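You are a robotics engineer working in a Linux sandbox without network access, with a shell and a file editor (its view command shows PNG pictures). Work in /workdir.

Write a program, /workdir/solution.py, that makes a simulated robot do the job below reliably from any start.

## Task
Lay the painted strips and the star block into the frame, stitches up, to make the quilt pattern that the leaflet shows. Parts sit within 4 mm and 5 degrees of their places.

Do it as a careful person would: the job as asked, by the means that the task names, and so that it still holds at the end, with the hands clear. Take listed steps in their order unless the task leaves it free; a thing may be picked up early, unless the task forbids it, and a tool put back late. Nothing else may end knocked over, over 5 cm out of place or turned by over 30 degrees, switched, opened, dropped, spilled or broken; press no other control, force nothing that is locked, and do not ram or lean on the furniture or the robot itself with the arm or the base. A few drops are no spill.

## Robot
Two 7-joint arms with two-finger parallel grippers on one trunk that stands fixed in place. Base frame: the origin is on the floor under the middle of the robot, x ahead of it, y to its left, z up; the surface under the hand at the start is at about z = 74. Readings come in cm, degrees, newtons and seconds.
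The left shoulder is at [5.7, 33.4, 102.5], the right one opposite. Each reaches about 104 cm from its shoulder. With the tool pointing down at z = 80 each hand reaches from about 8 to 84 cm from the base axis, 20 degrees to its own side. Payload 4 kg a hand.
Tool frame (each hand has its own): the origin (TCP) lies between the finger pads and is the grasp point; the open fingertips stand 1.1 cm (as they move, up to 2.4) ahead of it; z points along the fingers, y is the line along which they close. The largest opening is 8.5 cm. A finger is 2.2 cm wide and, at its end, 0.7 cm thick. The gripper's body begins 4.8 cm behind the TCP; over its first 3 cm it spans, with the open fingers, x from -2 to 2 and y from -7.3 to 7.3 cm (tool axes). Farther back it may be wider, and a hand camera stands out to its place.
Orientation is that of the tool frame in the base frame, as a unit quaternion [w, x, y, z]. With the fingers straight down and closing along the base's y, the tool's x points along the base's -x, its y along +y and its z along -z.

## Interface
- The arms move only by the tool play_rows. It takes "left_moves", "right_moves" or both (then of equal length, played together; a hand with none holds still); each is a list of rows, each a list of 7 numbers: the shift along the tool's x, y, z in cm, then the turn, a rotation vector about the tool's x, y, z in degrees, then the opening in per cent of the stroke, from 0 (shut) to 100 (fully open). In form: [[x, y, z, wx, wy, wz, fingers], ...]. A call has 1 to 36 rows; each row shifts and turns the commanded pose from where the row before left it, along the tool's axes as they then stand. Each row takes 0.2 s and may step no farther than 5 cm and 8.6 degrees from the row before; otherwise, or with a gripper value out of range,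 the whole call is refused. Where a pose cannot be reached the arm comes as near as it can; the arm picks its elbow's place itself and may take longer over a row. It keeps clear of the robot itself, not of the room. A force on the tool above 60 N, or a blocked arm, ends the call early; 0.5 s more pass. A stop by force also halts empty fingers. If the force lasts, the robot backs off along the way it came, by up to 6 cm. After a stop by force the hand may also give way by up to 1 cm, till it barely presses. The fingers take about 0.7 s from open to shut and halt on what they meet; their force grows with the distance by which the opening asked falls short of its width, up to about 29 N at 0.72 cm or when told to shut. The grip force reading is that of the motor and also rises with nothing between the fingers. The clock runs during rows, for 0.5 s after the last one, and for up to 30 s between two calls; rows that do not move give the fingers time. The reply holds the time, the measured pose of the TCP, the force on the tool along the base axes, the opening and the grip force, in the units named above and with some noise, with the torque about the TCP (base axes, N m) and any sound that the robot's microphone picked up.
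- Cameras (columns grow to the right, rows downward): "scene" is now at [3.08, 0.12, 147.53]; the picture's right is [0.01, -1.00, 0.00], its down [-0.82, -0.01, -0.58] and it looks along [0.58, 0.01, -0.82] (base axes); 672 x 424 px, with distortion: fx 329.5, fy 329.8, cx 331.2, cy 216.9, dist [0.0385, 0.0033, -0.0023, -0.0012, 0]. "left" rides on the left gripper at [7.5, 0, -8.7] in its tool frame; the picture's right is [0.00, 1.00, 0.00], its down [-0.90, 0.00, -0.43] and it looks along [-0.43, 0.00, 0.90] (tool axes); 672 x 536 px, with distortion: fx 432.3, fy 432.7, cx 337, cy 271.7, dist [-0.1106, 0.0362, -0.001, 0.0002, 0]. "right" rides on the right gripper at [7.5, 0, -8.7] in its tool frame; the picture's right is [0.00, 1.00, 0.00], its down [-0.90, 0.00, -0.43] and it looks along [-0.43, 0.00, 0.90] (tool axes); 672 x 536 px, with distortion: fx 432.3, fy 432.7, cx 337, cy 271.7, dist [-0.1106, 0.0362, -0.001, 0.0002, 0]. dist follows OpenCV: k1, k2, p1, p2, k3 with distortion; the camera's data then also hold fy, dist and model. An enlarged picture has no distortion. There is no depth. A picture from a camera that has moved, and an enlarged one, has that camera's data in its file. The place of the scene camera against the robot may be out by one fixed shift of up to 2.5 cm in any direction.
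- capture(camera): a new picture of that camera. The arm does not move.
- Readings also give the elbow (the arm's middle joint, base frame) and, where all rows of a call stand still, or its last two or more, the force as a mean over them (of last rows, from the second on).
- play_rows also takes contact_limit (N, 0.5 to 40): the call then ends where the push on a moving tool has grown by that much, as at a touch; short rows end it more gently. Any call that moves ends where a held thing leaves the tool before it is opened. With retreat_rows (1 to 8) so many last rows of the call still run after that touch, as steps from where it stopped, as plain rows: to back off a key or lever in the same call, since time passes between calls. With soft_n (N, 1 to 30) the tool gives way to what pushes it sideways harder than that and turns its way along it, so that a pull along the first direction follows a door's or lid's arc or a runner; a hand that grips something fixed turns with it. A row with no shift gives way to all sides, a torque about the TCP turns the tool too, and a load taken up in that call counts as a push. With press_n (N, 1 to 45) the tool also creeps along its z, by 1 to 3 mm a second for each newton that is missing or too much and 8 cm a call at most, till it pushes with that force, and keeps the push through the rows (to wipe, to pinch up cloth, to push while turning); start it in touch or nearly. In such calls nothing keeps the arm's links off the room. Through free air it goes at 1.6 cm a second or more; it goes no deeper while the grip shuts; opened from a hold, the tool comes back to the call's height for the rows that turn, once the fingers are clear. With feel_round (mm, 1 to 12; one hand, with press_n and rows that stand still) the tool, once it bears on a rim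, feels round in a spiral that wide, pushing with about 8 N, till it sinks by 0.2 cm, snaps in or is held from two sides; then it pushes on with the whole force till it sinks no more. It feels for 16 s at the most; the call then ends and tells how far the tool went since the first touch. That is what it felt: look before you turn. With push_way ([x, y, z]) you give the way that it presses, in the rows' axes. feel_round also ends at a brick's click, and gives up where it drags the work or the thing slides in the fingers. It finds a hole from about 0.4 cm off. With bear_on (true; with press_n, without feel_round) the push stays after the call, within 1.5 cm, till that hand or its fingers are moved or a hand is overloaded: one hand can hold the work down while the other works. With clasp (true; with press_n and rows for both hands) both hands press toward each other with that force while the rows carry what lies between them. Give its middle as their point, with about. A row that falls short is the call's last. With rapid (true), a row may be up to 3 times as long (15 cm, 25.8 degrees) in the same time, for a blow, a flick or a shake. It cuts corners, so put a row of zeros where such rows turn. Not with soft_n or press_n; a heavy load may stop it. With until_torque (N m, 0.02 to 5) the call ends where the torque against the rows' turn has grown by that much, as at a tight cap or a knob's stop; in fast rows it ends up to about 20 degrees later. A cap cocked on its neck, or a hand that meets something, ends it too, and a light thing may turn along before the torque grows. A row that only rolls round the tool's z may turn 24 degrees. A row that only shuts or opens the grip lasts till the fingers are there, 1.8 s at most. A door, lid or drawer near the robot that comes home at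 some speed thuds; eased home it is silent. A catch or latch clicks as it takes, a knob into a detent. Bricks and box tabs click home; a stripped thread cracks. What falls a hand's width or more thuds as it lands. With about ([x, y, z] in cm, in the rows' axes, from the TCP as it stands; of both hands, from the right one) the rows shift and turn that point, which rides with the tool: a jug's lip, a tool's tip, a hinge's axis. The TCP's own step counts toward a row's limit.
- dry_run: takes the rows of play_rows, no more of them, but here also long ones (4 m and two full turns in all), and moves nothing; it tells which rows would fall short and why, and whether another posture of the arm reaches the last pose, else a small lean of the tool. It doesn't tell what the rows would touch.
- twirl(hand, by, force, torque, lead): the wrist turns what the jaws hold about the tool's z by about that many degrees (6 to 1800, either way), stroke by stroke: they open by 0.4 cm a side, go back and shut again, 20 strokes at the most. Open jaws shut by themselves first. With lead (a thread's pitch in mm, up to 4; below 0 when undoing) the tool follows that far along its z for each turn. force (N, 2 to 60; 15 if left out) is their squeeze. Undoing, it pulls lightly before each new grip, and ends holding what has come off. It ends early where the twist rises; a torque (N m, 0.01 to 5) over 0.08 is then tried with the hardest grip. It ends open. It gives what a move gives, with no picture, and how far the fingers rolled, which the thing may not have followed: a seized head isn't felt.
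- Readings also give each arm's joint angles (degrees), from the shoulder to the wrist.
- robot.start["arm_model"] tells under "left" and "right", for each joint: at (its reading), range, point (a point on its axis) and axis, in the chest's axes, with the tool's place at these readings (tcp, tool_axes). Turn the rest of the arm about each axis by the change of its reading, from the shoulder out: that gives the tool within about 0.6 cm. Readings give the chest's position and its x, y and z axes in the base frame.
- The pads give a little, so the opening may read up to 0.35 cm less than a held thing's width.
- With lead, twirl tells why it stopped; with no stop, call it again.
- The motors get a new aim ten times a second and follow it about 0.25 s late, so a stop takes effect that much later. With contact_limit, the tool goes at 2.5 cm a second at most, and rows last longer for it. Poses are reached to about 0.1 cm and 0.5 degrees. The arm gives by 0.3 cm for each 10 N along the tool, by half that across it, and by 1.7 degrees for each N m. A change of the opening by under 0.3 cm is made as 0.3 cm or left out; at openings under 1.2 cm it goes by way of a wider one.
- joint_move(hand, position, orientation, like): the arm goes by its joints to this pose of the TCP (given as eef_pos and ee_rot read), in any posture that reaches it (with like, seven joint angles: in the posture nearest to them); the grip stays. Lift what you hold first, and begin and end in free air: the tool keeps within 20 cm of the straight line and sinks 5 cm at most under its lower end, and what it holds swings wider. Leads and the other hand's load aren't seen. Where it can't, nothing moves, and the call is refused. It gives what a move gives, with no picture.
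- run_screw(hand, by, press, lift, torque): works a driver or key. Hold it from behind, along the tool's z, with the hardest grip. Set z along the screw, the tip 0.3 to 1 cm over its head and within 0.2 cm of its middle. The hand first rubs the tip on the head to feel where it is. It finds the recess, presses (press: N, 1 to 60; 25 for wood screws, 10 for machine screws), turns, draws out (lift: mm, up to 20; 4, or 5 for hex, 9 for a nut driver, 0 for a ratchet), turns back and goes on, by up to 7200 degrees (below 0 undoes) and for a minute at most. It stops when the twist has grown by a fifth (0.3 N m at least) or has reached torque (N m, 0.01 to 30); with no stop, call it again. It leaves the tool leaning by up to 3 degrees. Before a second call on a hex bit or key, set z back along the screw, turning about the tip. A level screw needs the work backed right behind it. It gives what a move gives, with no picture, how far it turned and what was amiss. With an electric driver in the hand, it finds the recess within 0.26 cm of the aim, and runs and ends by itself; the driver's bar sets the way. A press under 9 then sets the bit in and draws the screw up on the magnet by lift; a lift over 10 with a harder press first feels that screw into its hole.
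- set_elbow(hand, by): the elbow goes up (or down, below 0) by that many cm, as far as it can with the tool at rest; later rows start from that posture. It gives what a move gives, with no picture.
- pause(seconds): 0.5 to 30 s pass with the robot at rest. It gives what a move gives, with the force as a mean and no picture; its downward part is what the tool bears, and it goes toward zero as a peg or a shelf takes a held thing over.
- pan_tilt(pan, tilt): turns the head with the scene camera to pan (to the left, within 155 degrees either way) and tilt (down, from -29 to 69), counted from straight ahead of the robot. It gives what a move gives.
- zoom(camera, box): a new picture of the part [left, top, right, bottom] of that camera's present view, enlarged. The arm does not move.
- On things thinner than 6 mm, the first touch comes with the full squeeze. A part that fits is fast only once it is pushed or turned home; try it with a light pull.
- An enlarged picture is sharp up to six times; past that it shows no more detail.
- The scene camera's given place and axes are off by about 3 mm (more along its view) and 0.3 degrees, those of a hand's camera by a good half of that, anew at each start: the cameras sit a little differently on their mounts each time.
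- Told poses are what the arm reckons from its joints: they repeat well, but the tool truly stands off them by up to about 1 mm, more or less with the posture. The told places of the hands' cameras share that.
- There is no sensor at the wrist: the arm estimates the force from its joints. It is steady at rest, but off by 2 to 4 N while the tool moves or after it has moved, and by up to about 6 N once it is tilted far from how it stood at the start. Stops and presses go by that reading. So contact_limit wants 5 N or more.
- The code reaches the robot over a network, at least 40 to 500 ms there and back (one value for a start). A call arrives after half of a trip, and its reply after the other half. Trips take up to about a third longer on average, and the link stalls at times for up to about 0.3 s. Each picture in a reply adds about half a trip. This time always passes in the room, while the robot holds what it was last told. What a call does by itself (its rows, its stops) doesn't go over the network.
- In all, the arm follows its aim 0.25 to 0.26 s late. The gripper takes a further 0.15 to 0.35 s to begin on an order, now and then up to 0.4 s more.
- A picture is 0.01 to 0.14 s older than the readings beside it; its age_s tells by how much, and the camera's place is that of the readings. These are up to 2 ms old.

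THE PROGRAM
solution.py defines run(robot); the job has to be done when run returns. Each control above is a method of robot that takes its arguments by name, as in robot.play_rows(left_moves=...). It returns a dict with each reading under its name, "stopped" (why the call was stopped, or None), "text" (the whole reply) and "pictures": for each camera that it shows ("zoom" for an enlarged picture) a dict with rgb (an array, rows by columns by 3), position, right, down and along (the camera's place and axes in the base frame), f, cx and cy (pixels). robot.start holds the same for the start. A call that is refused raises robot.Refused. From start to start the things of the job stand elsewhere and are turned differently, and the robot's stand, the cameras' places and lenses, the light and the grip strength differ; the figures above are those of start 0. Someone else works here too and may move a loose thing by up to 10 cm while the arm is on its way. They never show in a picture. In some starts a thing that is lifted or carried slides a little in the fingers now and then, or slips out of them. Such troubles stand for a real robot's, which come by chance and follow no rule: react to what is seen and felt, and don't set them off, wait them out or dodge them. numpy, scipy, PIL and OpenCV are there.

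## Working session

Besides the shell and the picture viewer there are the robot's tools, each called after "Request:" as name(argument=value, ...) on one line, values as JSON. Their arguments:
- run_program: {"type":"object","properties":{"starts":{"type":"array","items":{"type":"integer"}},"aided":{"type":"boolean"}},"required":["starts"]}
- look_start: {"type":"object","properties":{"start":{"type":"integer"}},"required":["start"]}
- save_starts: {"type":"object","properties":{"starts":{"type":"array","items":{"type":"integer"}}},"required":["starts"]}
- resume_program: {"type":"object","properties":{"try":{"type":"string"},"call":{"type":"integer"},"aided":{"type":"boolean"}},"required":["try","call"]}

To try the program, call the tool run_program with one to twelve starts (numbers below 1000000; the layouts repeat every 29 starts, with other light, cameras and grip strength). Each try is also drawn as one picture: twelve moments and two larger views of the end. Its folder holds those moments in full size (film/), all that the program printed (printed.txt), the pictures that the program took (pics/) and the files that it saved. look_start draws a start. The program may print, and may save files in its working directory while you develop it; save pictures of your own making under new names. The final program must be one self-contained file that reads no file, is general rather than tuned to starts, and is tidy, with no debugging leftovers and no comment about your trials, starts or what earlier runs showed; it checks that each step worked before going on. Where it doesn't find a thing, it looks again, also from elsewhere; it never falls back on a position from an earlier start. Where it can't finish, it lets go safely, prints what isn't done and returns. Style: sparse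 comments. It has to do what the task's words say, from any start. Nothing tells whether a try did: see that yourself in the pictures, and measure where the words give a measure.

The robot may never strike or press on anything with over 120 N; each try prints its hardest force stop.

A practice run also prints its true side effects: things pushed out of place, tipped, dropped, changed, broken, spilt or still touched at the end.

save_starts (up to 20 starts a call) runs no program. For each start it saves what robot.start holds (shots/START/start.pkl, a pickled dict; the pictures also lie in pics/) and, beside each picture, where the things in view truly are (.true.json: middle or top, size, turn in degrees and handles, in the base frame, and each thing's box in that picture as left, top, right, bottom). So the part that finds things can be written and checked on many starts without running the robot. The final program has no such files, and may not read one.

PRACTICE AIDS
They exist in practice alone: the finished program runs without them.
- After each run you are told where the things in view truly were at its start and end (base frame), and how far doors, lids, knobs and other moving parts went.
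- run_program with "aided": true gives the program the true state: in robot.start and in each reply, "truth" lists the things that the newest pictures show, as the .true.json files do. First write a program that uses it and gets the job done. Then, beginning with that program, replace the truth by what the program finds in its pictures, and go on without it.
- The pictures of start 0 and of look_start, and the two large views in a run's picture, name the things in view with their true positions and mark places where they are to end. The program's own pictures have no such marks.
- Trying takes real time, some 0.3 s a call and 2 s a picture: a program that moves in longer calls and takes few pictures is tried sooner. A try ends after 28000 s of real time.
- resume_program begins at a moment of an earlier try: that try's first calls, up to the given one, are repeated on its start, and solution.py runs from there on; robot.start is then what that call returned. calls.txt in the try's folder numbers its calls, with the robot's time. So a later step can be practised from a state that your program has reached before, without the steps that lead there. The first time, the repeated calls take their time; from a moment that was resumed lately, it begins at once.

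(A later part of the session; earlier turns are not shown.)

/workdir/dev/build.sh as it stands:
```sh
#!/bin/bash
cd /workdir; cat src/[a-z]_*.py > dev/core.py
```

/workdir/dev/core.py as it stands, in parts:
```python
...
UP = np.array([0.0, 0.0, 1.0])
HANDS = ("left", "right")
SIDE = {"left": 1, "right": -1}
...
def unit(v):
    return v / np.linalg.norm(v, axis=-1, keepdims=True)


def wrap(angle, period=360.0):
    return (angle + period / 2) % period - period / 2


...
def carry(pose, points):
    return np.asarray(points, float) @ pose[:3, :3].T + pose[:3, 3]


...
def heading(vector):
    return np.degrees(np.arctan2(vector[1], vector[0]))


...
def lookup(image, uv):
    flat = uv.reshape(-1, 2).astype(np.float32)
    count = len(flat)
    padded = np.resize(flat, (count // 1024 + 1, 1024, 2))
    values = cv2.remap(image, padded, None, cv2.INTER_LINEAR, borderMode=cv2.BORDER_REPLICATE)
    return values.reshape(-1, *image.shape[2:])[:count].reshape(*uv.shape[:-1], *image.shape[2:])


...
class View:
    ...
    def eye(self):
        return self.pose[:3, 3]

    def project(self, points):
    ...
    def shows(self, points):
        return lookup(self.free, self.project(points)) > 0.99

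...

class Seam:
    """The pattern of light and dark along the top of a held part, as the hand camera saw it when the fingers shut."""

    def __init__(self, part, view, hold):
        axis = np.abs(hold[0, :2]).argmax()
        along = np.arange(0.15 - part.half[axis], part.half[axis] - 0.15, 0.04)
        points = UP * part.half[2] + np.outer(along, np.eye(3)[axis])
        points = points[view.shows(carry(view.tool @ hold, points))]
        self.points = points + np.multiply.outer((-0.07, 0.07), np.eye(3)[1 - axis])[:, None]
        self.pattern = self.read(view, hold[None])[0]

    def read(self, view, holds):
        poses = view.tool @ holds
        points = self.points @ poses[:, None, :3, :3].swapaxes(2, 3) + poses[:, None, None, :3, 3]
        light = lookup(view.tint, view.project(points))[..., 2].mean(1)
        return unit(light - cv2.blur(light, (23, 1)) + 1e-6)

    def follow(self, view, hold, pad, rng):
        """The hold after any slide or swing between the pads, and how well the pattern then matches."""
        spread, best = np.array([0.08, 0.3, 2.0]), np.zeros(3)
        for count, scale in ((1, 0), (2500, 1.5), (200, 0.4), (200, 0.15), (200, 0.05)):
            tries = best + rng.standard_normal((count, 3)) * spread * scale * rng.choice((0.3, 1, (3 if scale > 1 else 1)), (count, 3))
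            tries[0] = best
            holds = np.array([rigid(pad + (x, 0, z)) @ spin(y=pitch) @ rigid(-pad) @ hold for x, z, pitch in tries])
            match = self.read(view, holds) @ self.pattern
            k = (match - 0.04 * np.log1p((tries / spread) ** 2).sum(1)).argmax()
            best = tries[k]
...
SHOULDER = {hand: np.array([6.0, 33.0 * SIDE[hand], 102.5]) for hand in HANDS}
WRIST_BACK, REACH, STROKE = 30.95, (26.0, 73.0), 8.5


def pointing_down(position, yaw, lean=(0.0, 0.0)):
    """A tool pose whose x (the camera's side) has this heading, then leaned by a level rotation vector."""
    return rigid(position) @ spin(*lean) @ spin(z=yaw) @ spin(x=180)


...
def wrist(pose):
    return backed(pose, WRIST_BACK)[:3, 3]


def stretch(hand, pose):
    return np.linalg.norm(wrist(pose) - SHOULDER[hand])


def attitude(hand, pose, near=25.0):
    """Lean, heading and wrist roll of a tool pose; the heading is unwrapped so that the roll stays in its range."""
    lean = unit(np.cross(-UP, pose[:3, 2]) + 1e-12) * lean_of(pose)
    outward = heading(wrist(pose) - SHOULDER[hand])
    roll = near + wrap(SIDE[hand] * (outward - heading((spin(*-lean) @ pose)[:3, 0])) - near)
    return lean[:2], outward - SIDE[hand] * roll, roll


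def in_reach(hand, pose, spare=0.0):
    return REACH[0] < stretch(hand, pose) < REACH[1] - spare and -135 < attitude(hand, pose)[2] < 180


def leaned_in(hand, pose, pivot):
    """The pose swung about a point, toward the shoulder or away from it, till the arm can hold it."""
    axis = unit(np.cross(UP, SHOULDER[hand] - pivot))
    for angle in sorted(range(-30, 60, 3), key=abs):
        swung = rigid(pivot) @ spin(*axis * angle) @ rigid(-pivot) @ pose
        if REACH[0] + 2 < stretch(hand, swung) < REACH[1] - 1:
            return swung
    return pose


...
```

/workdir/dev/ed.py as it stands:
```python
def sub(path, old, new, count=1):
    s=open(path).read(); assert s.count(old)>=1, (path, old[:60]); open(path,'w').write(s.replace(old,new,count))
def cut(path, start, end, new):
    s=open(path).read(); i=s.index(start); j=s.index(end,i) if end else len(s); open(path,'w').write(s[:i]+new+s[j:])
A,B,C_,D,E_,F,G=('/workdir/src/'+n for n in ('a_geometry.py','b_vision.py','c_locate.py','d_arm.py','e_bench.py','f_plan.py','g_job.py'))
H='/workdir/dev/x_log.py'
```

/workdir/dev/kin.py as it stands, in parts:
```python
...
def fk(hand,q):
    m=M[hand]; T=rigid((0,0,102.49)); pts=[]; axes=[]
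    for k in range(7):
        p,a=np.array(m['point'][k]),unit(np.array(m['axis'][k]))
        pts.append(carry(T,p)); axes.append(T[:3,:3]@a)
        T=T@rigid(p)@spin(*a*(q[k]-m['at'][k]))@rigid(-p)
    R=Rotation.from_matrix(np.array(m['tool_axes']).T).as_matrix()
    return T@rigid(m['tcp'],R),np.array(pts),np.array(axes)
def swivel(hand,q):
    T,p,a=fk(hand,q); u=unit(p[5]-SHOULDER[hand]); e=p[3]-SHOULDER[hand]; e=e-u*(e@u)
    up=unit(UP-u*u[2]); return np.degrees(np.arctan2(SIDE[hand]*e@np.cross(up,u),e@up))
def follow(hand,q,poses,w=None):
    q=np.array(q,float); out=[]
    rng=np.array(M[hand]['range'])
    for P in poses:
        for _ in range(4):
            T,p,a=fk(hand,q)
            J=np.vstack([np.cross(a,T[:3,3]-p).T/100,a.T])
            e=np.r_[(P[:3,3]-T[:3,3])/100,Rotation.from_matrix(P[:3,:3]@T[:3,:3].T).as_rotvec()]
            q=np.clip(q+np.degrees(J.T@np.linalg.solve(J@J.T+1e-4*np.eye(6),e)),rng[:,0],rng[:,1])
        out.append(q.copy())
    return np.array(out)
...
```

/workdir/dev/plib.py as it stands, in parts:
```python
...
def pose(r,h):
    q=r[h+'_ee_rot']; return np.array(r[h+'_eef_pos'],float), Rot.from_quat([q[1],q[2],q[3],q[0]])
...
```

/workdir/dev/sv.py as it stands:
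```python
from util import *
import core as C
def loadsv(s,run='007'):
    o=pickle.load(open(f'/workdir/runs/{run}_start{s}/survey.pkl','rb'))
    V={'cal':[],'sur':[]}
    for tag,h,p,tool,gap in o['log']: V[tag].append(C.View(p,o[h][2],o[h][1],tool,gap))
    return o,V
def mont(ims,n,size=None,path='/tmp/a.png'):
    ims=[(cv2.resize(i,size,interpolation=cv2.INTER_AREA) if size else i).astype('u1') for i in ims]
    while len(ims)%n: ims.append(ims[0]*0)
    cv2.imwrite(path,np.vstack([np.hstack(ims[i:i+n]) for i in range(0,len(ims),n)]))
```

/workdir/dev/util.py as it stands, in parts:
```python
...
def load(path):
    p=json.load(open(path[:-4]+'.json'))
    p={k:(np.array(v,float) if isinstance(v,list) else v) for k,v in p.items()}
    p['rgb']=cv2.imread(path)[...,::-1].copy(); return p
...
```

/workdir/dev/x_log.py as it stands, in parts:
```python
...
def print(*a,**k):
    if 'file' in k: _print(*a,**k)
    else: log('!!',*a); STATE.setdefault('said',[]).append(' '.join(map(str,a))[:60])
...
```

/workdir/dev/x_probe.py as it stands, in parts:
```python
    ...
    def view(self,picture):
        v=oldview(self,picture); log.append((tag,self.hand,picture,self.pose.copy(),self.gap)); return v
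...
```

```bash
cd /workdir/dev; cut -c1-700 ../runs/013_start0/log.txt; cat > t_kin.py <<'E'
from kin import *
rec=pickle.load(open('/workdir/runs/013_start0/rec.pkl','rb'))
for q0,poses,q1,el in rec:
    q=follow('right',q0,poses)[-1]; print(np.array(q1)-q0,'err',q-q1,'sw %.0f %.0f'%(swivel('right',q1),swivel('right',q)))
E
python3 t_kin.py
```

```text
[ -4.1  25.2 -12.3  95.  -20.5  59.2   3.3] [23.69, -34.79, 140.59] 15.3 None
[ -0.8  33.7 -15.2  88.  -25.5  55.9   2.4] [29.19, -33.91, 137.6] 16.6 None
set_elbow 20 [ -0.9  33.7 -15.2  88.1 -25.6  55.8   2.5] [29.19, -33.91, 137.6] 17.5 [-0.  -0.  -0.   0.1  0.1 -0.1] None time_s: 17.5|left_eef_pos: [35.95, 42.03, 101.96]|left_ee_rot: [0.001, 1.0, -0.001, 0.001]|left_wrist_force: [-0.1, 1.1, 0.0]|left_wrist_torque: [-0.29, 0.02, -0.11]|left_finger_gap: 8.53|left_grasp_f
set_elbow 20 [ -0.9  33.7 -15.2  88.1 -25.6  55.8   2.5] [29.19, -33.91, 137.6] 18.4 [0. 0. 0. 0. 0. 0.] None time_s: 18.4|left_eef_pos: [35.95, 42.03, 101.97]|left_ee_rot: [0.001, 1.0, -0.001, 0.001]|left_wrist_force: [-0.1, 1.2, 0.1]|left_wrist_torque: [-0.31, 0.02, -0.11]|left_finger_gap: 8.53|left_grasp_f
[ 12.   33.9 -12.1  79.8  -3.9  62.8   8.2] [28.9, -28.7, 137.49] 20.6 None
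[ 26.3  41.6 -11.3  66.1  19.2  81.7  26.5] [31.21, -21.12, 134.01] 23.1 None
[ 33.5  50.  -11.2  55.3  30.3  96.4  45.6] [33.1, -15.69, 129.61] 25.2 None
set_elbow 3 [ 33.4  50.  -11.2  55.3  30.3  96.4  45.5] [33.1, -15.69, 129.61] 26.1 [-0.   0.   0.  -0.1 -0.1  0.1] None time_s: 26.1|left_eef_pos: [35.95, 42.04, 101.97]|left_ee_rot: [0.001, 1.0, -0.001, 0.001]|left_wrist_force: [0.7, 1.0, 0.8]|left_wrist_torque: [-0.27, 0.14, -0.18]|left_finger_gap: 8.53|left_grasp_fo
set_elbow 20 [ 33.4  50.  -11.2  55.3  30.3  96.4  45.5] [33.1, -15.69, 129.61] 27.0 [-0.  0. -0.  0.  0.  0.] None time_s: 27.0|left_eef_pos: [35.95, 42.04, 101.97]|left_ee_rot: [0.001, 1.0, -0.001, 0.001]|left_wrist_force: [0.5, 1.2, 0.8]|left_wrist_torque: [-0.3, 0.12, -0.18]|left_finger_gap: 8.53|left_grasp_for
[40.  37.2 -1.7 81.8 25.3 77.8 -6. ] [25.82, -17.09, 136.0] 29.2 None
[ 51.5  27.5   9.1 102.7  23.9  62.2 -56.7] [18.6, -18.0, 139.71] 31.4 None
set_elbow 20 [ 51.5  27.5   9.  102.7  23.9  62.3 -56.6] [18.61, -18.01, 139.81] 32.4 [-0.1 -0.  -0.   0.  -0.1 -0. ] None time_s: 32.4|left_eef_pos: [35.95, 42.03, 101.97]|left_ee_rot: [0.001, 1.0, -0.001, 0.001]|left_wrist_force: [0.7, 1.1, 0.1]|left_wrist_torque: [-0.2, 0.06, -0.05]|left_finger_gap: 8.53|left_grasp_for
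[-14.6  16.8 -29.  123.6 -29.   29.2  11.6] [17.31, -36.62, 142.89] 34.6 None
set_elbow 20 [-14.7  16.9 -29.  123.5 -29.1  29.3  11.7] [17.4, -36.62, 142.81] 35.5 [ 0.   0.   0.  -0.  -0.1  0. ] None time_s: 35.5|left_eef_pos: [35.95, 42.03, 101.97]|left_ee_rot: [0.001, 1.0, -0.001, 0.001]|left_wrist_force: [0.2, 0.5, -0.4]|left_wrist_torque: [-0.15, -0.02, -0.08]|left_finger_gap: 8.53|left_grasp_
[ 13.8  45.2  -4.5  68.  -23.6  59.5 -52.2] [35.1, -26.4, 132.19] 37.9 None
[ 17.2  58.9   0.2  38.8 -24.9  76.1 -72.6] [40.6, -22.79, 124.21] 39.1 None
set_elbow 20 [ 17.2  58.7   0.1  39.3 -24.9  75.7 -72.3] [40.5, -22.9, 124.32] 40.0 [ 0.  -0.  -0.1  0.3 -0.1 -0.1] None time_s: 40.0|left_eef_pos: [35.95, 42.03, 101.96]|left_ee_rot: [0.001, 1.0, -0.001, 0.001]|left_wrist_force: [0.9, 0.4, -0.3]|left_wrist_torque: [-0.16, 0.14, -0.08]|left_finger_gap: 8.53|left_grasp_f
{'stopped': None, 'text': 'every row is in reach', 'every row is in reach': ''}
[ 15.8  28.9  -4.1  86.9 -12.6  48.4 -36.7] [25.71, -27.99, 139.3] 42.3 None
[ 15.7  11.4  -6.1 107.5  -0.9  38.6 -20.6] [14.11, -31.29, 143.7] 44.3 None
[ 88.6  18.6  63.8 144.3 -11.5 -30.2 -22.4] [7.2, -18.99, 142.2] 48.4 None
[105.5  35.   76.9 134.5 -61.7 -12.7  20.4] [0.37, -8.98, 136.61] 50.4 None
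[   0.3   24.8  -49.2   97.9 -135.   -65.2  114.5] [23.21, -33.7, 140.9] 56.5 None
[ -31.    24.4  -61.5   94.3 -157.4  -74.6  145.7] [20.01, -42.4, 140.99] 57.9 None
set_elbow 20 [ -18.    18.3  -40.    94.4 -167.3  -72.   155.6] [18.0, -37.59, 142.58] 59.5 [ 0.  -0.   0.1 -0.1 -0.3 -0. ] None time_s: 59.5|left_eef_pos: [35.95, 42.03, 101.97]|left_ee_rot: [0.0, 1.0, -0.001, 0.001]|left_wrist_force: [0.7, 0.6, -0.4]|left_wrist_torque: [-0.13, 0.09, -0.18]|left_finger_gap: 8.53|left_grasp_for
joint_move [19.1 13.9  9.3 95.6 -1.9 70.8 -9.2] [15.8, -30.2, 143.28] 74.3 [-0.  -0.1 -0.   0.1 -0.1 -0.2] time_s: 74.3|left_eef_pos: [35.95, 42.03, 101.97]|left_ee_rot: [0.001, 1.0, -0.001, 0.001]|left_wrist_force: [0.9, 0.6, 0.8]|left_wrist_torque: [-0.15, 0.17, -0.18]|left_finger_gap: 8.53|left_grasp_force: 0.1|left_joint angles: [-35.1, 3.4, -19.0, 108.4, 1.1, 68.3, 15.9]|left_elbow: [7.57, 34.81, 14
[ 14.5  22.2 -10.8 -13.6 -20.4  -9.1 -13.8] err [-0.6  0.1 -0.5  0.1  0.  -0.2  0.4] sw 7 7
[ 3.3  8.5 -2.9 -7.  -5.  -3.3 -0.9] err [-0.2 -0.  -0.   0.  -0.2 -0.2  0.2] sw 10 10
[12.9  0.2  3.1 -8.3 21.7  7.   5.7] err [-0.   0.  -0.  -0.1 -0.1  0.2  0.1] sw 9 9
[ 14.3   7.7   0.8 -13.7  23.1  18.9  18.3] err [-0.1  0.2 -0.1 -0.5 -0.1  0.4  0.1] sw 10 10
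[  7.2   8.4   0.1 -10.8  11.1  14.7  19.1] err [-0.1  0.  -0.1 -0.1  0.2  0.  -0.1] sw 11 11
[  6.6 -12.8   9.5  26.5  -5.  -18.6 -51.5] err [-0.3  0.  -0.3 -0.1  0.1  0.   0.3] sw 3 3
[ 11.5  -9.7  10.8  20.9  -1.4 -15.6 -50.7] err [-0.1  0.2 -0.1 -0.4 -0.3  0.4  0.4] sw -3 -3
[-66.1 -10.7 -38.   20.9 -52.9 -33.1  68.2] err [11.7 -1.6 14.7  0.4 -8.6  2.7  8.6] sw 10 5
[ 28.5  28.3  24.5 -55.5   5.5  30.2 -63.9] err [ 0.  -0.2 -0.3  0.   0.5 -0.3 -0.1] sw 5 5
[  3.4  13.7   4.7 -29.2  -1.3  16.6 -20.4] err [ 0.1 -0.4  0.1  0.7 -0.  -0.6  0.4] sw 3 3
[ -1.4 -29.8  -4.2  47.6  12.3 -27.3  35.6] err [ 0.3 -0.   0.2 -0.1 -0.1  0.1 -0.1] sw 4 3
[ -0.1 -17.5  -2.   20.6  11.7  -9.8  16.1] err [-0.3  0.1 -0.1 -0.2 -0.3  0.4  0.1] sw 3 3
[ 72.9   7.2  69.9  36.8 -10.6 -68.8  -1.8] err [ -24.1   -5.8  -32.2   -0.4  160.7   65.7 -152.6] sw -19 -7
[ 16.9  16.4  13.1  -9.8 -50.2  17.5  42.8] err [  2.3   6.7   7.1  -0.1  30.4   6.5 -31.9] sw -38 -47
[-105.2  -10.2 -126.1  -36.6  -73.3  -52.5   94.1] err [  86.3   22.5  145.5    2.8   92.6  130.6 -100.1] sw 23 -62
[-31.3  -0.4 -12.3  -3.6 -22.4  -9.4  31.2] err [ 1.4 -0.9  3.  -0.3 -1.9  0.4  1.7] sw 27 26
```

```bash
cd /workdir/runs; awk '$1>=596' 012_start41/log.txt | cut -c1-210; echo; awk '$1>=620' 012_start30/log.txt | cut -c1-210
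```

```text
 596  1154   slid [ 0. -1.] [-0.23  0.4   0.04] -> [-0.22 -0.09  0.05  0.46  0.23  0.11] stop F [2.1, 0.3, 0.7]
 602  1162   confirm True short white strip [0.05 0.22] [-0.17  0.05 -0.05] fit 0.93 mark 1.0
 602  1162 advance star block
 606  1166   inspected [79.68 -1.06 76.96  0.    0.   17.18] (1.01, True)
 606  1166 pick star block right G[ -0.87   0.     3.67 180.   -15.     0.  ]
 613  1181   closed gap 3.57 fit 0.94 [-0.09  0.05 -0.    0.   -0.09 -0.05] 0.71 hold [ -0.14   0.     3.82 180.   -15.     0.  ]
 618  1186   hold 0.58 MOVED [-0.    1.71] 0.1 F [-1.5, 1.1, 0.0]
 622  1194   slid [ 1. -0.] [-0.07  0.08  3.63] -> [ 0.96  0.13  3.59 -9.15  9.26 -0.06] free F [-2.4, 1.5, -1.7]
 623  1199   slid [-0.  1.] [0.96 0.13 3.59] -> [ 0.91  1.06  3.63 -9.15  9.26 -0.06] free F [-0.8, 2.4, 0.0]
 624  1206    STOP stopped in row 33 (right hand): the force on the tool changed by as much as was asked; the [2.0, -1.2, 1.1] [0.0, 1.7, 2.2]
 625  1206   hold 0.86 MOVED [-0.67 -0.11] 0.1 F [0.0, 1.7, 2.2]
 625  1206   entered False [-0.09  0.75  1.68  0.07  0.   -0.15] rise 0.03 top 1.69
 628  1210   hold 0.47 MOVED [-0.02 -0.85] 0.1 F [-0.4, -2.6, 0.9]
 628  1210 !! Setback: the star block has slipped.
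 628  1210 recover
 629  1212 set_down right
 633  1220 advance star block
 637  1228   inspected [ 40.08 -12.05  76.06   0.     0.     2.72] (0.89, True)
 637  1228 pick star block right G[  0.     0.     3.66 180.     0.   -90.  ]
 642  1237   closed gap 3.57 fit 0.94 [ 0.02  0.05 -0.01 -0.07  0.    0.2 ] 0.73 hold [ -0.     0.     3.69 180.     0.   -90.  ]
 647  1244   hold 0.34 MOVED [0.   1.42] 0.0 F [-2.9, 1.2, 1.3]
 647  1244 !! Setback: the star block has slipped.
 647  1244 recover
 648  1246 set_down right
 653  1255 advance star block
 657  1261   inspected [43.24 -8.35 76.06  0.    0.   90.08] (0.89, True)
 657  1261 pick star block right G[  0.     0.     3.66 180.     0.   -90.  ]
 662  1270   closed gap 3.57 fit 0.94 [ 0.02  0.09 -0.01 -0.06 -0.    0.06] 0.76 hold [ -0.08   0.     3.71 180.     0.   -90.  ]
 667  1276   hold 0.81 MOVED [ 0.02 -0.02] 0.0 F [0.6, -0.3, -1.6]
 670  1283   slid [1. 0.] [-0.06  0.03  3.67] -> [ 0.77 -0.03  3.75 -9.02  9.54  0.07] free F [-1.1, -1.1, 0.9]
 671  1287   slid [0. 1.] [ 0.77 -0.03  3.75] -> [ 0.95  0.85  3.8  -9.25  9.08 -0.05] free F [1.8, -0.9, 0.3]
 674  1296   hold 0.59 MOVED [-0.01 -0.15] 0.0 F [1.9, -1.6, 2.6]
 674  1296   entered True [0.3  0.43 0.27 1.21 0.49 0.11] rise 0.03 top 0.32
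 681  1306   confirm True long blue strip [0.1  0.02] [-0.04  0.11 -0.08] fit 0.96 mark 1.0
 681  1306   confirm True short blue strip [0.06 0.09] [-0.15 -0.04 -0.03] fit 0.95 mark 1.0
 681  1306   confirm True long yellow strip [0.09 0.08] [ 0.02  0.15 -0.09] fit 0.96 mark 1.0
 681  1306   confirm True short yellow strip [0.03 0.03] [-0.12 -0.02  0.  ] fit 0.96 mark 1.0
 681  1306   confirm True long green strip [0.15 0.08] [-0.04  0.11 -0.08] fit 0.92 mark 1.0
 681  1306   confirm True short green strip [0.04 0.08] [-0.17 -0.05 -0.01] fit 0.96 mark 1.0
 681  1306   confirm True long cream strip [0.11 0.22] [ 0.03  0.17 -0.08] fit 0.96 mark 1.0
 681  1306   confirm True short cream strip [0.04 0.03] [-0.02 -0.02 -0.01] fit 0.95 mark 1.0
 681  1306   confirm True long teal strip [0.17 0.24] [-0.12  0.13 -0.08] fit 0.96 mark 1.0
 681  1306   confirm True short teal strip [0.04 0.03] [-0.19 -0.04 -0.03] fit 0.96 mark 1.0
 681  1306   confirm True long orange strip [0.09 0.32] [ 0.03  0.19 -0.07] fit 0.95 mark 1.0
 681  1306   confirm True short orange strip [0.04 0.  ] [ 0.02 -0.01 -0.02] fit 0.91 mark 1.0
 681  1306   confirm True long brown strip [0.1  0.06] [-0.17  0.13 -0.06] fit 0.95 mark 1.0
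 681  1306   confirm True short brown strip [0.03 0.09] [-0.11 -0.06 -0.03] fit 0.84 mark 1.0
 681  1306   confirm True long white strip [0.07 0.46] [-0.01  0.27 -0.07] fit 0.95 mark 1.0
 681  1306   confirm True short white strip [0.03 0.33] [-0.2   0.08 -0.02] fit 0.92 mark 1.0
 681  1306   confirm True star block [0.04 0.06] [-0.07  0.15 -0.02] fit 0.71 mark 1.0
 682  1310 !! All parts lie in the frame.

 621  1118   slid [ 0. -1.] [0.14 0.32 0.03] -> [ 0.16 -0.08  0.1   0.69  0.55  0.22] free F [-1.9, 4.6, 0.6]
 627  1126   confirm True short white strip [0.07 0.1 ] [ 0.14  0.11 -0.06] fit 0.93 mark 1.0
 627  1126 advance star block
 631  1134   inspected [ 67.85 -10.11  76.96   0.     0.    10.62] (0.95, True)
 631  1134 pick star block right G[  0.     0.     3.66 180.     0.   -90.  ]
 636  1146   closed gap 3.56 fit 0.94 [-0.04 -0.02 -0.01 -0.01  0.01  0.01] 0.78 hold [  0.02   0.     3.64 180.     0.   -90.  ]
 641  1153   hold 0.65 MOVED [0.01 0.07] 0.0 F [-0.5, -0.5, -0.7]
 644  1160   slid [1. 0.] [ 0.1  -0.01  3.62] -> [ 0.87  0.02  3.73 -9.22  9.42  0.04] free F [-0.3, -3.8, 1.1]
 645  1164   slid [0. 1.] [0.87 0.02 3.73] -> [ 1.05  0.73  3.82 -9.68  9.07  0.38] free F [3.8, -2.0, 0.3]
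 648  1173   hold 0.77 MOVED [-0.01 -0.08] 0.0 F [3.5, -3.8, 2.0]
 648  1173   entered True [ 0.41  0.33  0.1   0.19  0.36 -0.19] rise 0.03 top 0.12
 655  1182   confirm True long blue strip [0.11 0.04] [ 0.05  0.07 -0.05] fit 0.96 mark 1.0
 655  1182   confirm True short blue strip [0.05 0.01] [-0.21  0.05 -0.03] fit 0.96 mark 1.0
 655  1182   confirm True long yellow strip [0.08 0.19] [ 0.07  0.13 -0.04] fit 0.96 mark 1.0
 655  1182   confirm True short yellow strip [0.01 0.1 ] [-0.17  0.12 -0.  ] fit 0.94 mark 1.0
 655  1182   confirm True long green strip [0.1  0.22] [ 0.03  0.08 -0.07] fit 0.95 mark 1.0
 655  1182   confirm True short green strip [0.07 0.01] [-0.06  0.06 -0.03] fit 0.94 mark 1.0
 655  1182   confirm True long cream strip [0.09 0.06] [ 0.1   0.14 -0.05] fit 0.96 mark 1.0
 655  1182   confirm True short cream strip [0.02 0.16] [-0.13  0.1   0.01] fit 0.95 mark 1.0
 655  1182   confirm True long teal strip [0.09 0.18] [ 0.03  0.1  -0.06] fit 0.86 mark 1.0
 655  1182   confirm True short teal strip [0.02 0.05] [-0.13  0.05 -0.02] fit 0.96 mark 1.0
 655  1182   confirm True long orange strip [0.07 0.04] [ 0.12  0.13 -0.06] fit 0.95 mark 1.0
 655  1182   confirm True short orange strip [0.06 0.06] [-0.1   0.11 -0.05] fit 0.94 mark 1.0
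 655  1182   confirm True long brown strip [0.05 0.07] [-0.09  0.1  -0.05] fit 0.95 mark 1.0
 655  1182   confirm True short brown strip [0.03 0.07] [-0.05  0.02 -0.02] fit 0.85 mark 1.0
 655  1182   confirm True long white strip [0.03 0.22] [ 0.07  0.15 -0.03] fit 0.95 mark 1.0
 655  1182   confirm True short white strip [0.03 0.05] [-0.06  0.25 -0.02] fit 0.92 mark 1.0
 655  1182   confirm True star block [0.06 0.02] [ 0.04  0.2  -0.05] fit 0.71 mark 0.78
 656  1186 !! All parts lie in the frame.
```

```bash
cd /workdir/dev; cat show.py; cat t_seam2.py; cat util.py | head -40
```

```text
# usage: show.py RUN_DIR n [n ...]  : overlays of the snaps whose view is n
from sv import *
from t_loc import draw
import sys
def getview(d,VIEWS,n):
    h,cast,mount,tool,gap=VIEWS[n]; f=sorted([x for x in glob.glob(f'{d}/pics/*t.png') if '/000_' not in x],key=lambda x:int(x.split('/')[-1].split('_')[0]))[list(VIEWS).index(n)]
    v=C.View(load(f),cast,mount,tool,gap); v.n=n; return v
def getrun(r):
    d='/workdir/runs/'+r.replace('_','_start'); return (d,*pickle.load(open(d+'/dbg.pkl','rb')))
if __name__=='__main__':
    d,VIEWS,SNAPS,fix=getrun(sys.argv[1]); P={p.name:p for p in C.log_cabin()}; ims=[]
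    for n in sys.argv[2:]:
        raw=n.endswith('r'); n=int(n.rstrip('r')); n=min(VIEWS,key=lambda k:abs(k-n))
        v=getview(d,VIEWS,n); im=np.ascontiguousarray((255*(v.rgb[...,::-1]/255)**.8).astype('u1')); ss=[s for s in SNAPS if n in s['views']]
        if not raw:
            cs,_=cv2.findContours((v.free<.5).astype('u1'),cv2.RETR_LIST,cv2.CHAIN_APPROX_SIMPLE); cv2.drawContours(im,cs,-1,(255,255,0),1)
            for s in ss[-1:]:
                for k,pose in s['parts'].items():
                    if pose is None or np.linalg.norm(pose[:3,3]-v.eye)>30: continue
                    if k in s['laid']:
                        c=v.project(C.carry(pose,np.array([[1,1,1],[1,-1,1],[-1,-1,1],[-1,1,1]])*P[k].half)); cv2.polylines(im,[(c*16).astype(np.int32)],True,(0,255,0),1,cv2.LINE_AA,4)
                    else: draw(im,v,P[k].at(pose),(255,0,255))
        cv2.putText(im,str(n),(5,20),0,.7,(0,255,255),2); ims.append(im)
    mont(ims,min(3,len(ims)),None if len(ims)<=3 else (560,447))
from show import *
import time
d,VIEWS,SNAPS,fix=getrun(sys.argv[1]); P={p.name:p for p in C.log_cabin()}; rng=np.random.default_rng(0)
for s in SNAPS:
    if s['tag'] not in('closed','hold'): continue
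    n=s['views'][0]; v=getview(d,VIEWS,n); k=s['held'][-1]; part=P[k]; hold=C.inverse(v.tool)@s['parts'][k]
    if s['tag']=='closed':
        H=hold; S=C.Seam(part,v,H) if H[2,2]<-.9 and abs(H[0,0])>.9 else None; print('\n',k,n,end=': '); continue
    if S:
        t=time.time(); h,m=S.follow(v,H,C.UP*2.05,rng); print('| %.2f'%m,'' if np.allclose(h,H) else str((h-H)[[0,2],3].round(2))+' %.1f (%.1fs)'%(C.twist(H,h)[4],time.time()-t),end=' ')
import cv2,numpy as np,json,pickle,glob,os
def proj(p,P):
    d=np.asarray(P,float)-p['position']; z=d@p['along']; x=d@p['right']/z; y=d@p['down']/z
    k1,k2,p1,p2,k3=p.get('dist',np.zeros(5)); r2=x*x+y*y; s=1+k1*r2+k2*r2*r2
    return np.stack([p['f']*(x*s+2*p1*x*y+p2*(r2+2*x*x))+p['cx'], p.get('fy',p['f'])*(y*s+p1*(r2+2*y*y)+2*p2*x*y)+p['cy']],-1)
def load(path):
    p=json.load(open(path[:-4]+'.json'))
    p={k:(np.array(v,float) if isinstance(v,list) else v) for k,v in p.items()}
    p['rgb']=cv2.imread(path)[...,::-1].copy(); return p
def truth(s):
    T={}
    for c in ('scene','left','right'):
        for t in json.load(open(f'/workdir/shots/{s%29}/pics/000_{c}.true.json'))['things']: T[t['name']]=t
    return T
def ray(p,uv):
    K=np.array([[p['f'],0,p['cx']],[0,p.get('fy',p['f']),p['cy']],[0,0,1]])
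    n=cv2.undistortPoints(np.asarray(uv,float).reshape(-1,1,2),K,np.array(p.get('dist',np.zeros(5)),float)).reshape(-1,2)
    return n[:,:1]*p['right']+n[:,1:]*p['down']+p['along']
def onz(p,uv,z):
    r=ray(p,uv); return p['position']+r*((z-p['position'][2])/r[:,2:])
```

```bash
cd /workdir/dev; python3 show.py 012_41 614r 618r 625r 643r 647r 674r; cp /tmp/a.png /tmp/star.png; python3 - <<'E'
import pickle
V,S,st=pickle.load(open('/workdir/runs/012_start41/dbg.pkl','rb')); print([n for n in V if n>600])
E
```

```text
[602, 604, 606, 609, 614, 618, 625, 628, 635, 637, 639, 643, 647, 655, 657, 659, 663, 667, 674, 679, 681]
```

View /tmp/star.png

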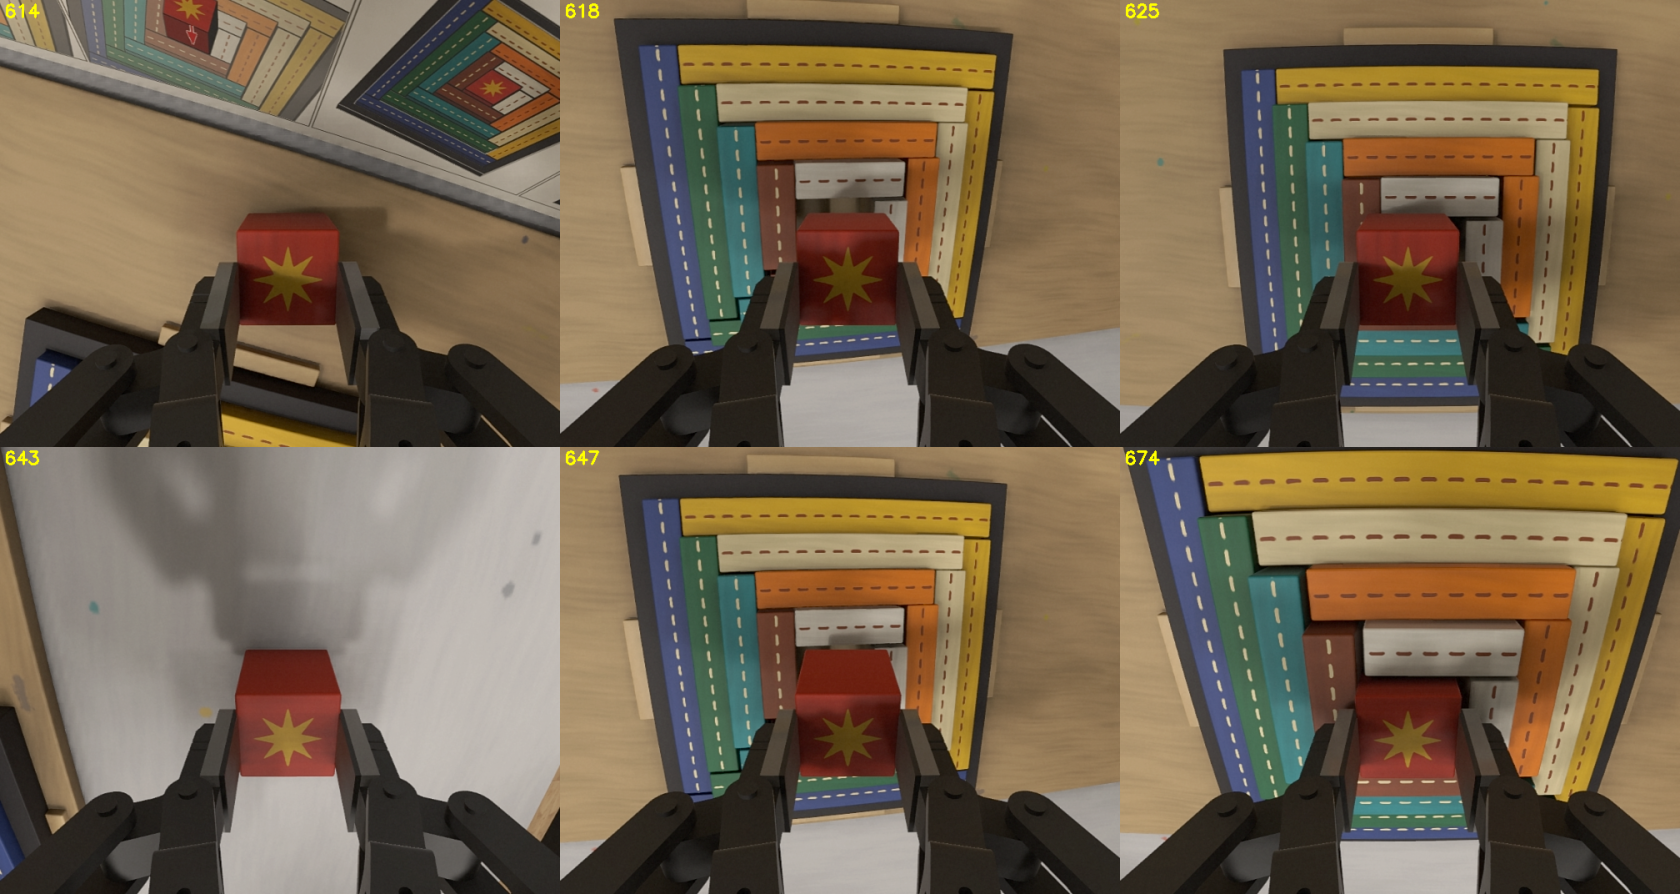

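```bash
cd /workdir/dev; cat > /tmp/e1.py <<'E'
from ed import *
cut(B,'class Seam:','    def follow(','''class Seam:
    """The pattern on the top of a held part, as the hand camera saw it when the fingers shut."""

    def __init__(self, part, view, hold):
        axis = np.abs(hold[0, :2]).argmax()
        along = np.arange(0.15 - part.half[axis], part.half[axis] - 0.15, 0.04)
        points = UP * part.half[2] + np.outer(along, np.eye(3)[axis])
        points = points[view.shows(carry(view.tool @ hold, points))]
        tracks, self.channel = ((-0.75, -0.5, -0.25, 0.25, 0.5, 0.75), 0) if part.square else ((-0.06, 0.06), 2)
        self.points = points + np.multiply.outer(tracks, np.eye(3)[1 - axis])[:, None]
        self.pattern = self.read(view, hold[None])[0]

    def read(self, view, holds):
        poses = view.tool @ holds
        points = self.points @ poses[:, None, :3, :3].swapaxes(2, 3) + poses[:, None, None, :3, 3]
        tracks = lookup(view.tint, view.project(points))[..., self.channel].reshape(-1, points.shape[2])
        return unit((tracks - cv2.blur(tracks, (23, 1))).reshape(len(holds), -1) + 1e-6)

''')
cut(D,'WRIST_BACK, REACH','\n\ndef pointing_down','''UPPER_ARM, FOREARM, WRIST_BACK, STROKE = 42.1, 31.4, 30.95, 8.5
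REACH, ELBOW_UP = (26.0, 73.0), (0, 15, 0, 95, 0, 70, 0)
''')
cut(D,'def in_reach','def leaned_in','''def raised_elbow(hand, pose):
    """Where the elbow is when it stands as high as it can with the tool at this pose."""
    way, far = wrist(pose) - SHOULDER[hand], stretch(hand, pose)
    along = min((UPPER_ARM ** 2 - FOREARM ** 2 + far ** 2) / (2 * far), UPPER_ARM)
    return SHOULDER[hand] + along * way / far + np.sqrt(UPPER_ARM ** 2 - along ** 2) * unit(UP - way * way[2] / far ** 2)


def wrist_angles(hand, pose):
    """The sizes of the wrist's twist and bend, and its roll, with the elbow raised."""
    forearm = unit(wrist(pose) - raised_elbow(hand, pose))
    hinge, level = unit(np.cross(forearm, pose[:3, 2])), unit(np.cross(UP, wrist(pose) - SHOULDER[hand]))
    turn, bend = np.degrees(np.arccos(np.clip([hinge @ level, forearm @ pose[:3, 2]], -1, 1)))
    about = attitude(hand, pose)[2]
    return turn, bend, about + wrap(SIDE[hand] * heading(-hinge @ pose[:3, 1::-1]) - about)


def in_reach(hand, pose, spare=0.0):
    if not REACH[0] < stretch(hand, pose) < REACH[1] - spare:
        return False
    turn, bend, roll = wrist_angles(hand, pose)
    return turn < 75 and 6 < bend < 112 and -140 < roll < 170


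def strain(hand, pose):
    """A cost for poses near the ends of the arm's range, or with the wrist nearly straight."""
    turn, bend, roll = wrist_angles(hand, pose)
    return np.maximum([stretch(hand, pose) - 69, turn - 40, 25 - bend, abs(roll - 15) - 120], 0) @ (0.4, 0.05, 0.1, 0.03)


''')
E
python3 /tmp/e1.py; ./build.sh; cat > t_kin2.py <<'E'
from kin import *
rng=np.random.default_rng(0)
for hand in HANDS:
  for i in range(8):
    q=np.r_[rng.uniform(-40,40),rng.uniform(10,60),0,rng.uniform(30,120),rng.uniform(-60,60),rng.uniform(15,100),rng.uniform(-130,160)]
    T,p,_=fk(hand,q); print(hand,q[4:],np.array(wrist_angles(hand,T)),'%.0f'%attitude(hand,T)[2],p[3]-raised_elbow(hand,T))
E
python3 t_kin2.py
```

```text
Traceback (most recent call last):
  File "/tmp/e1.py", line 1, in <module>
    from ed import *
ModuleNotFoundError: No module named 'ed'
Traceback (most recent call last):
  File "/workdir/dev/t_kin2.py", line 6, in <module>
    T,p,_=fk(hand,q); print(hand,q[4:],np.array(wrist_angles(hand,T)),'%.0f'%attitude(hand,T)[2],p[3]-raised_elbow(hand,T))
                                                ^^^^^^^^^^^^
NameError: name 'wrist_angles' is not defined
```

```bash
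cd /workdir/dev; python3 - < /tmp/e1.py; ./build.sh; python3 t_kin2.py
```

```text
left [-58.   84.1 134.7] [ 57.9  84.  134.6] 150 [ 0.1  0.6 -0. ]
left [  52.2   84.3 -129.2] [  52.1   84.4 -129.3] -109 [ 0.   0.6 -0. ]
left [-38.9  88.4  27. ] [39.  88.2 26.9] 20 [ 0.2  0.5 -0. ]
left [-45.1  72.   57.7] [45.  72.  57.5] 61 [-0.2  0.6 -0. ]
left [57.7 73.3 58.6] [57.6 73.3 58.4] 98 [0.  0.6 0. ]
left [ 26.6  59.7 -40. ] [ 26.7  59.7 -40.2] -37 [ 0.1  0.6 -0. ]
left [-17.1  63.6 -36.7] [ 17.2  63.5 -36.7] -52 [-0.1  0.6  0. ]
left [46.8 34.3 50.7] [47.1 34.4 50.4] 77 [ 0.   0.6 -0. ]
right [ -31.3   89.5 -113. ] [  31.4   89.4 -113. ] -133 [-0.4 -0.5  0. ]
right [  35.6   34.6 -114.9] [  35.8   34.6 -115.2] -96 [-0.2 -0.6 -0. ]
right [ 9.6 40.4 64.9] [ 9.9 40.4 64.6] 67 [-0.1 -0.6 -0. ]
right [-47.3  68.5 138.9] [ 47.4  68.4 138.8] 117 [-0.3 -0.5  0. ]
right [ -9.   67.7 158.6] [  9.   67.7 158.5] 154 [-0.1 -0.6  0. ]
right [-0.3 60.  97.9] [ 0.3 59.9 97.7] 98 [ 0.3 -0.5  0. ]
right [51.8 24.8 81.4] [52.1 24.8 81.1] 126 [-0.1 -0.6  0. ]
right [ 43.6  98.4 147.6] [ 43.6  98.5 147.5] 144 [ 0.3 -0.5  0. ]
```

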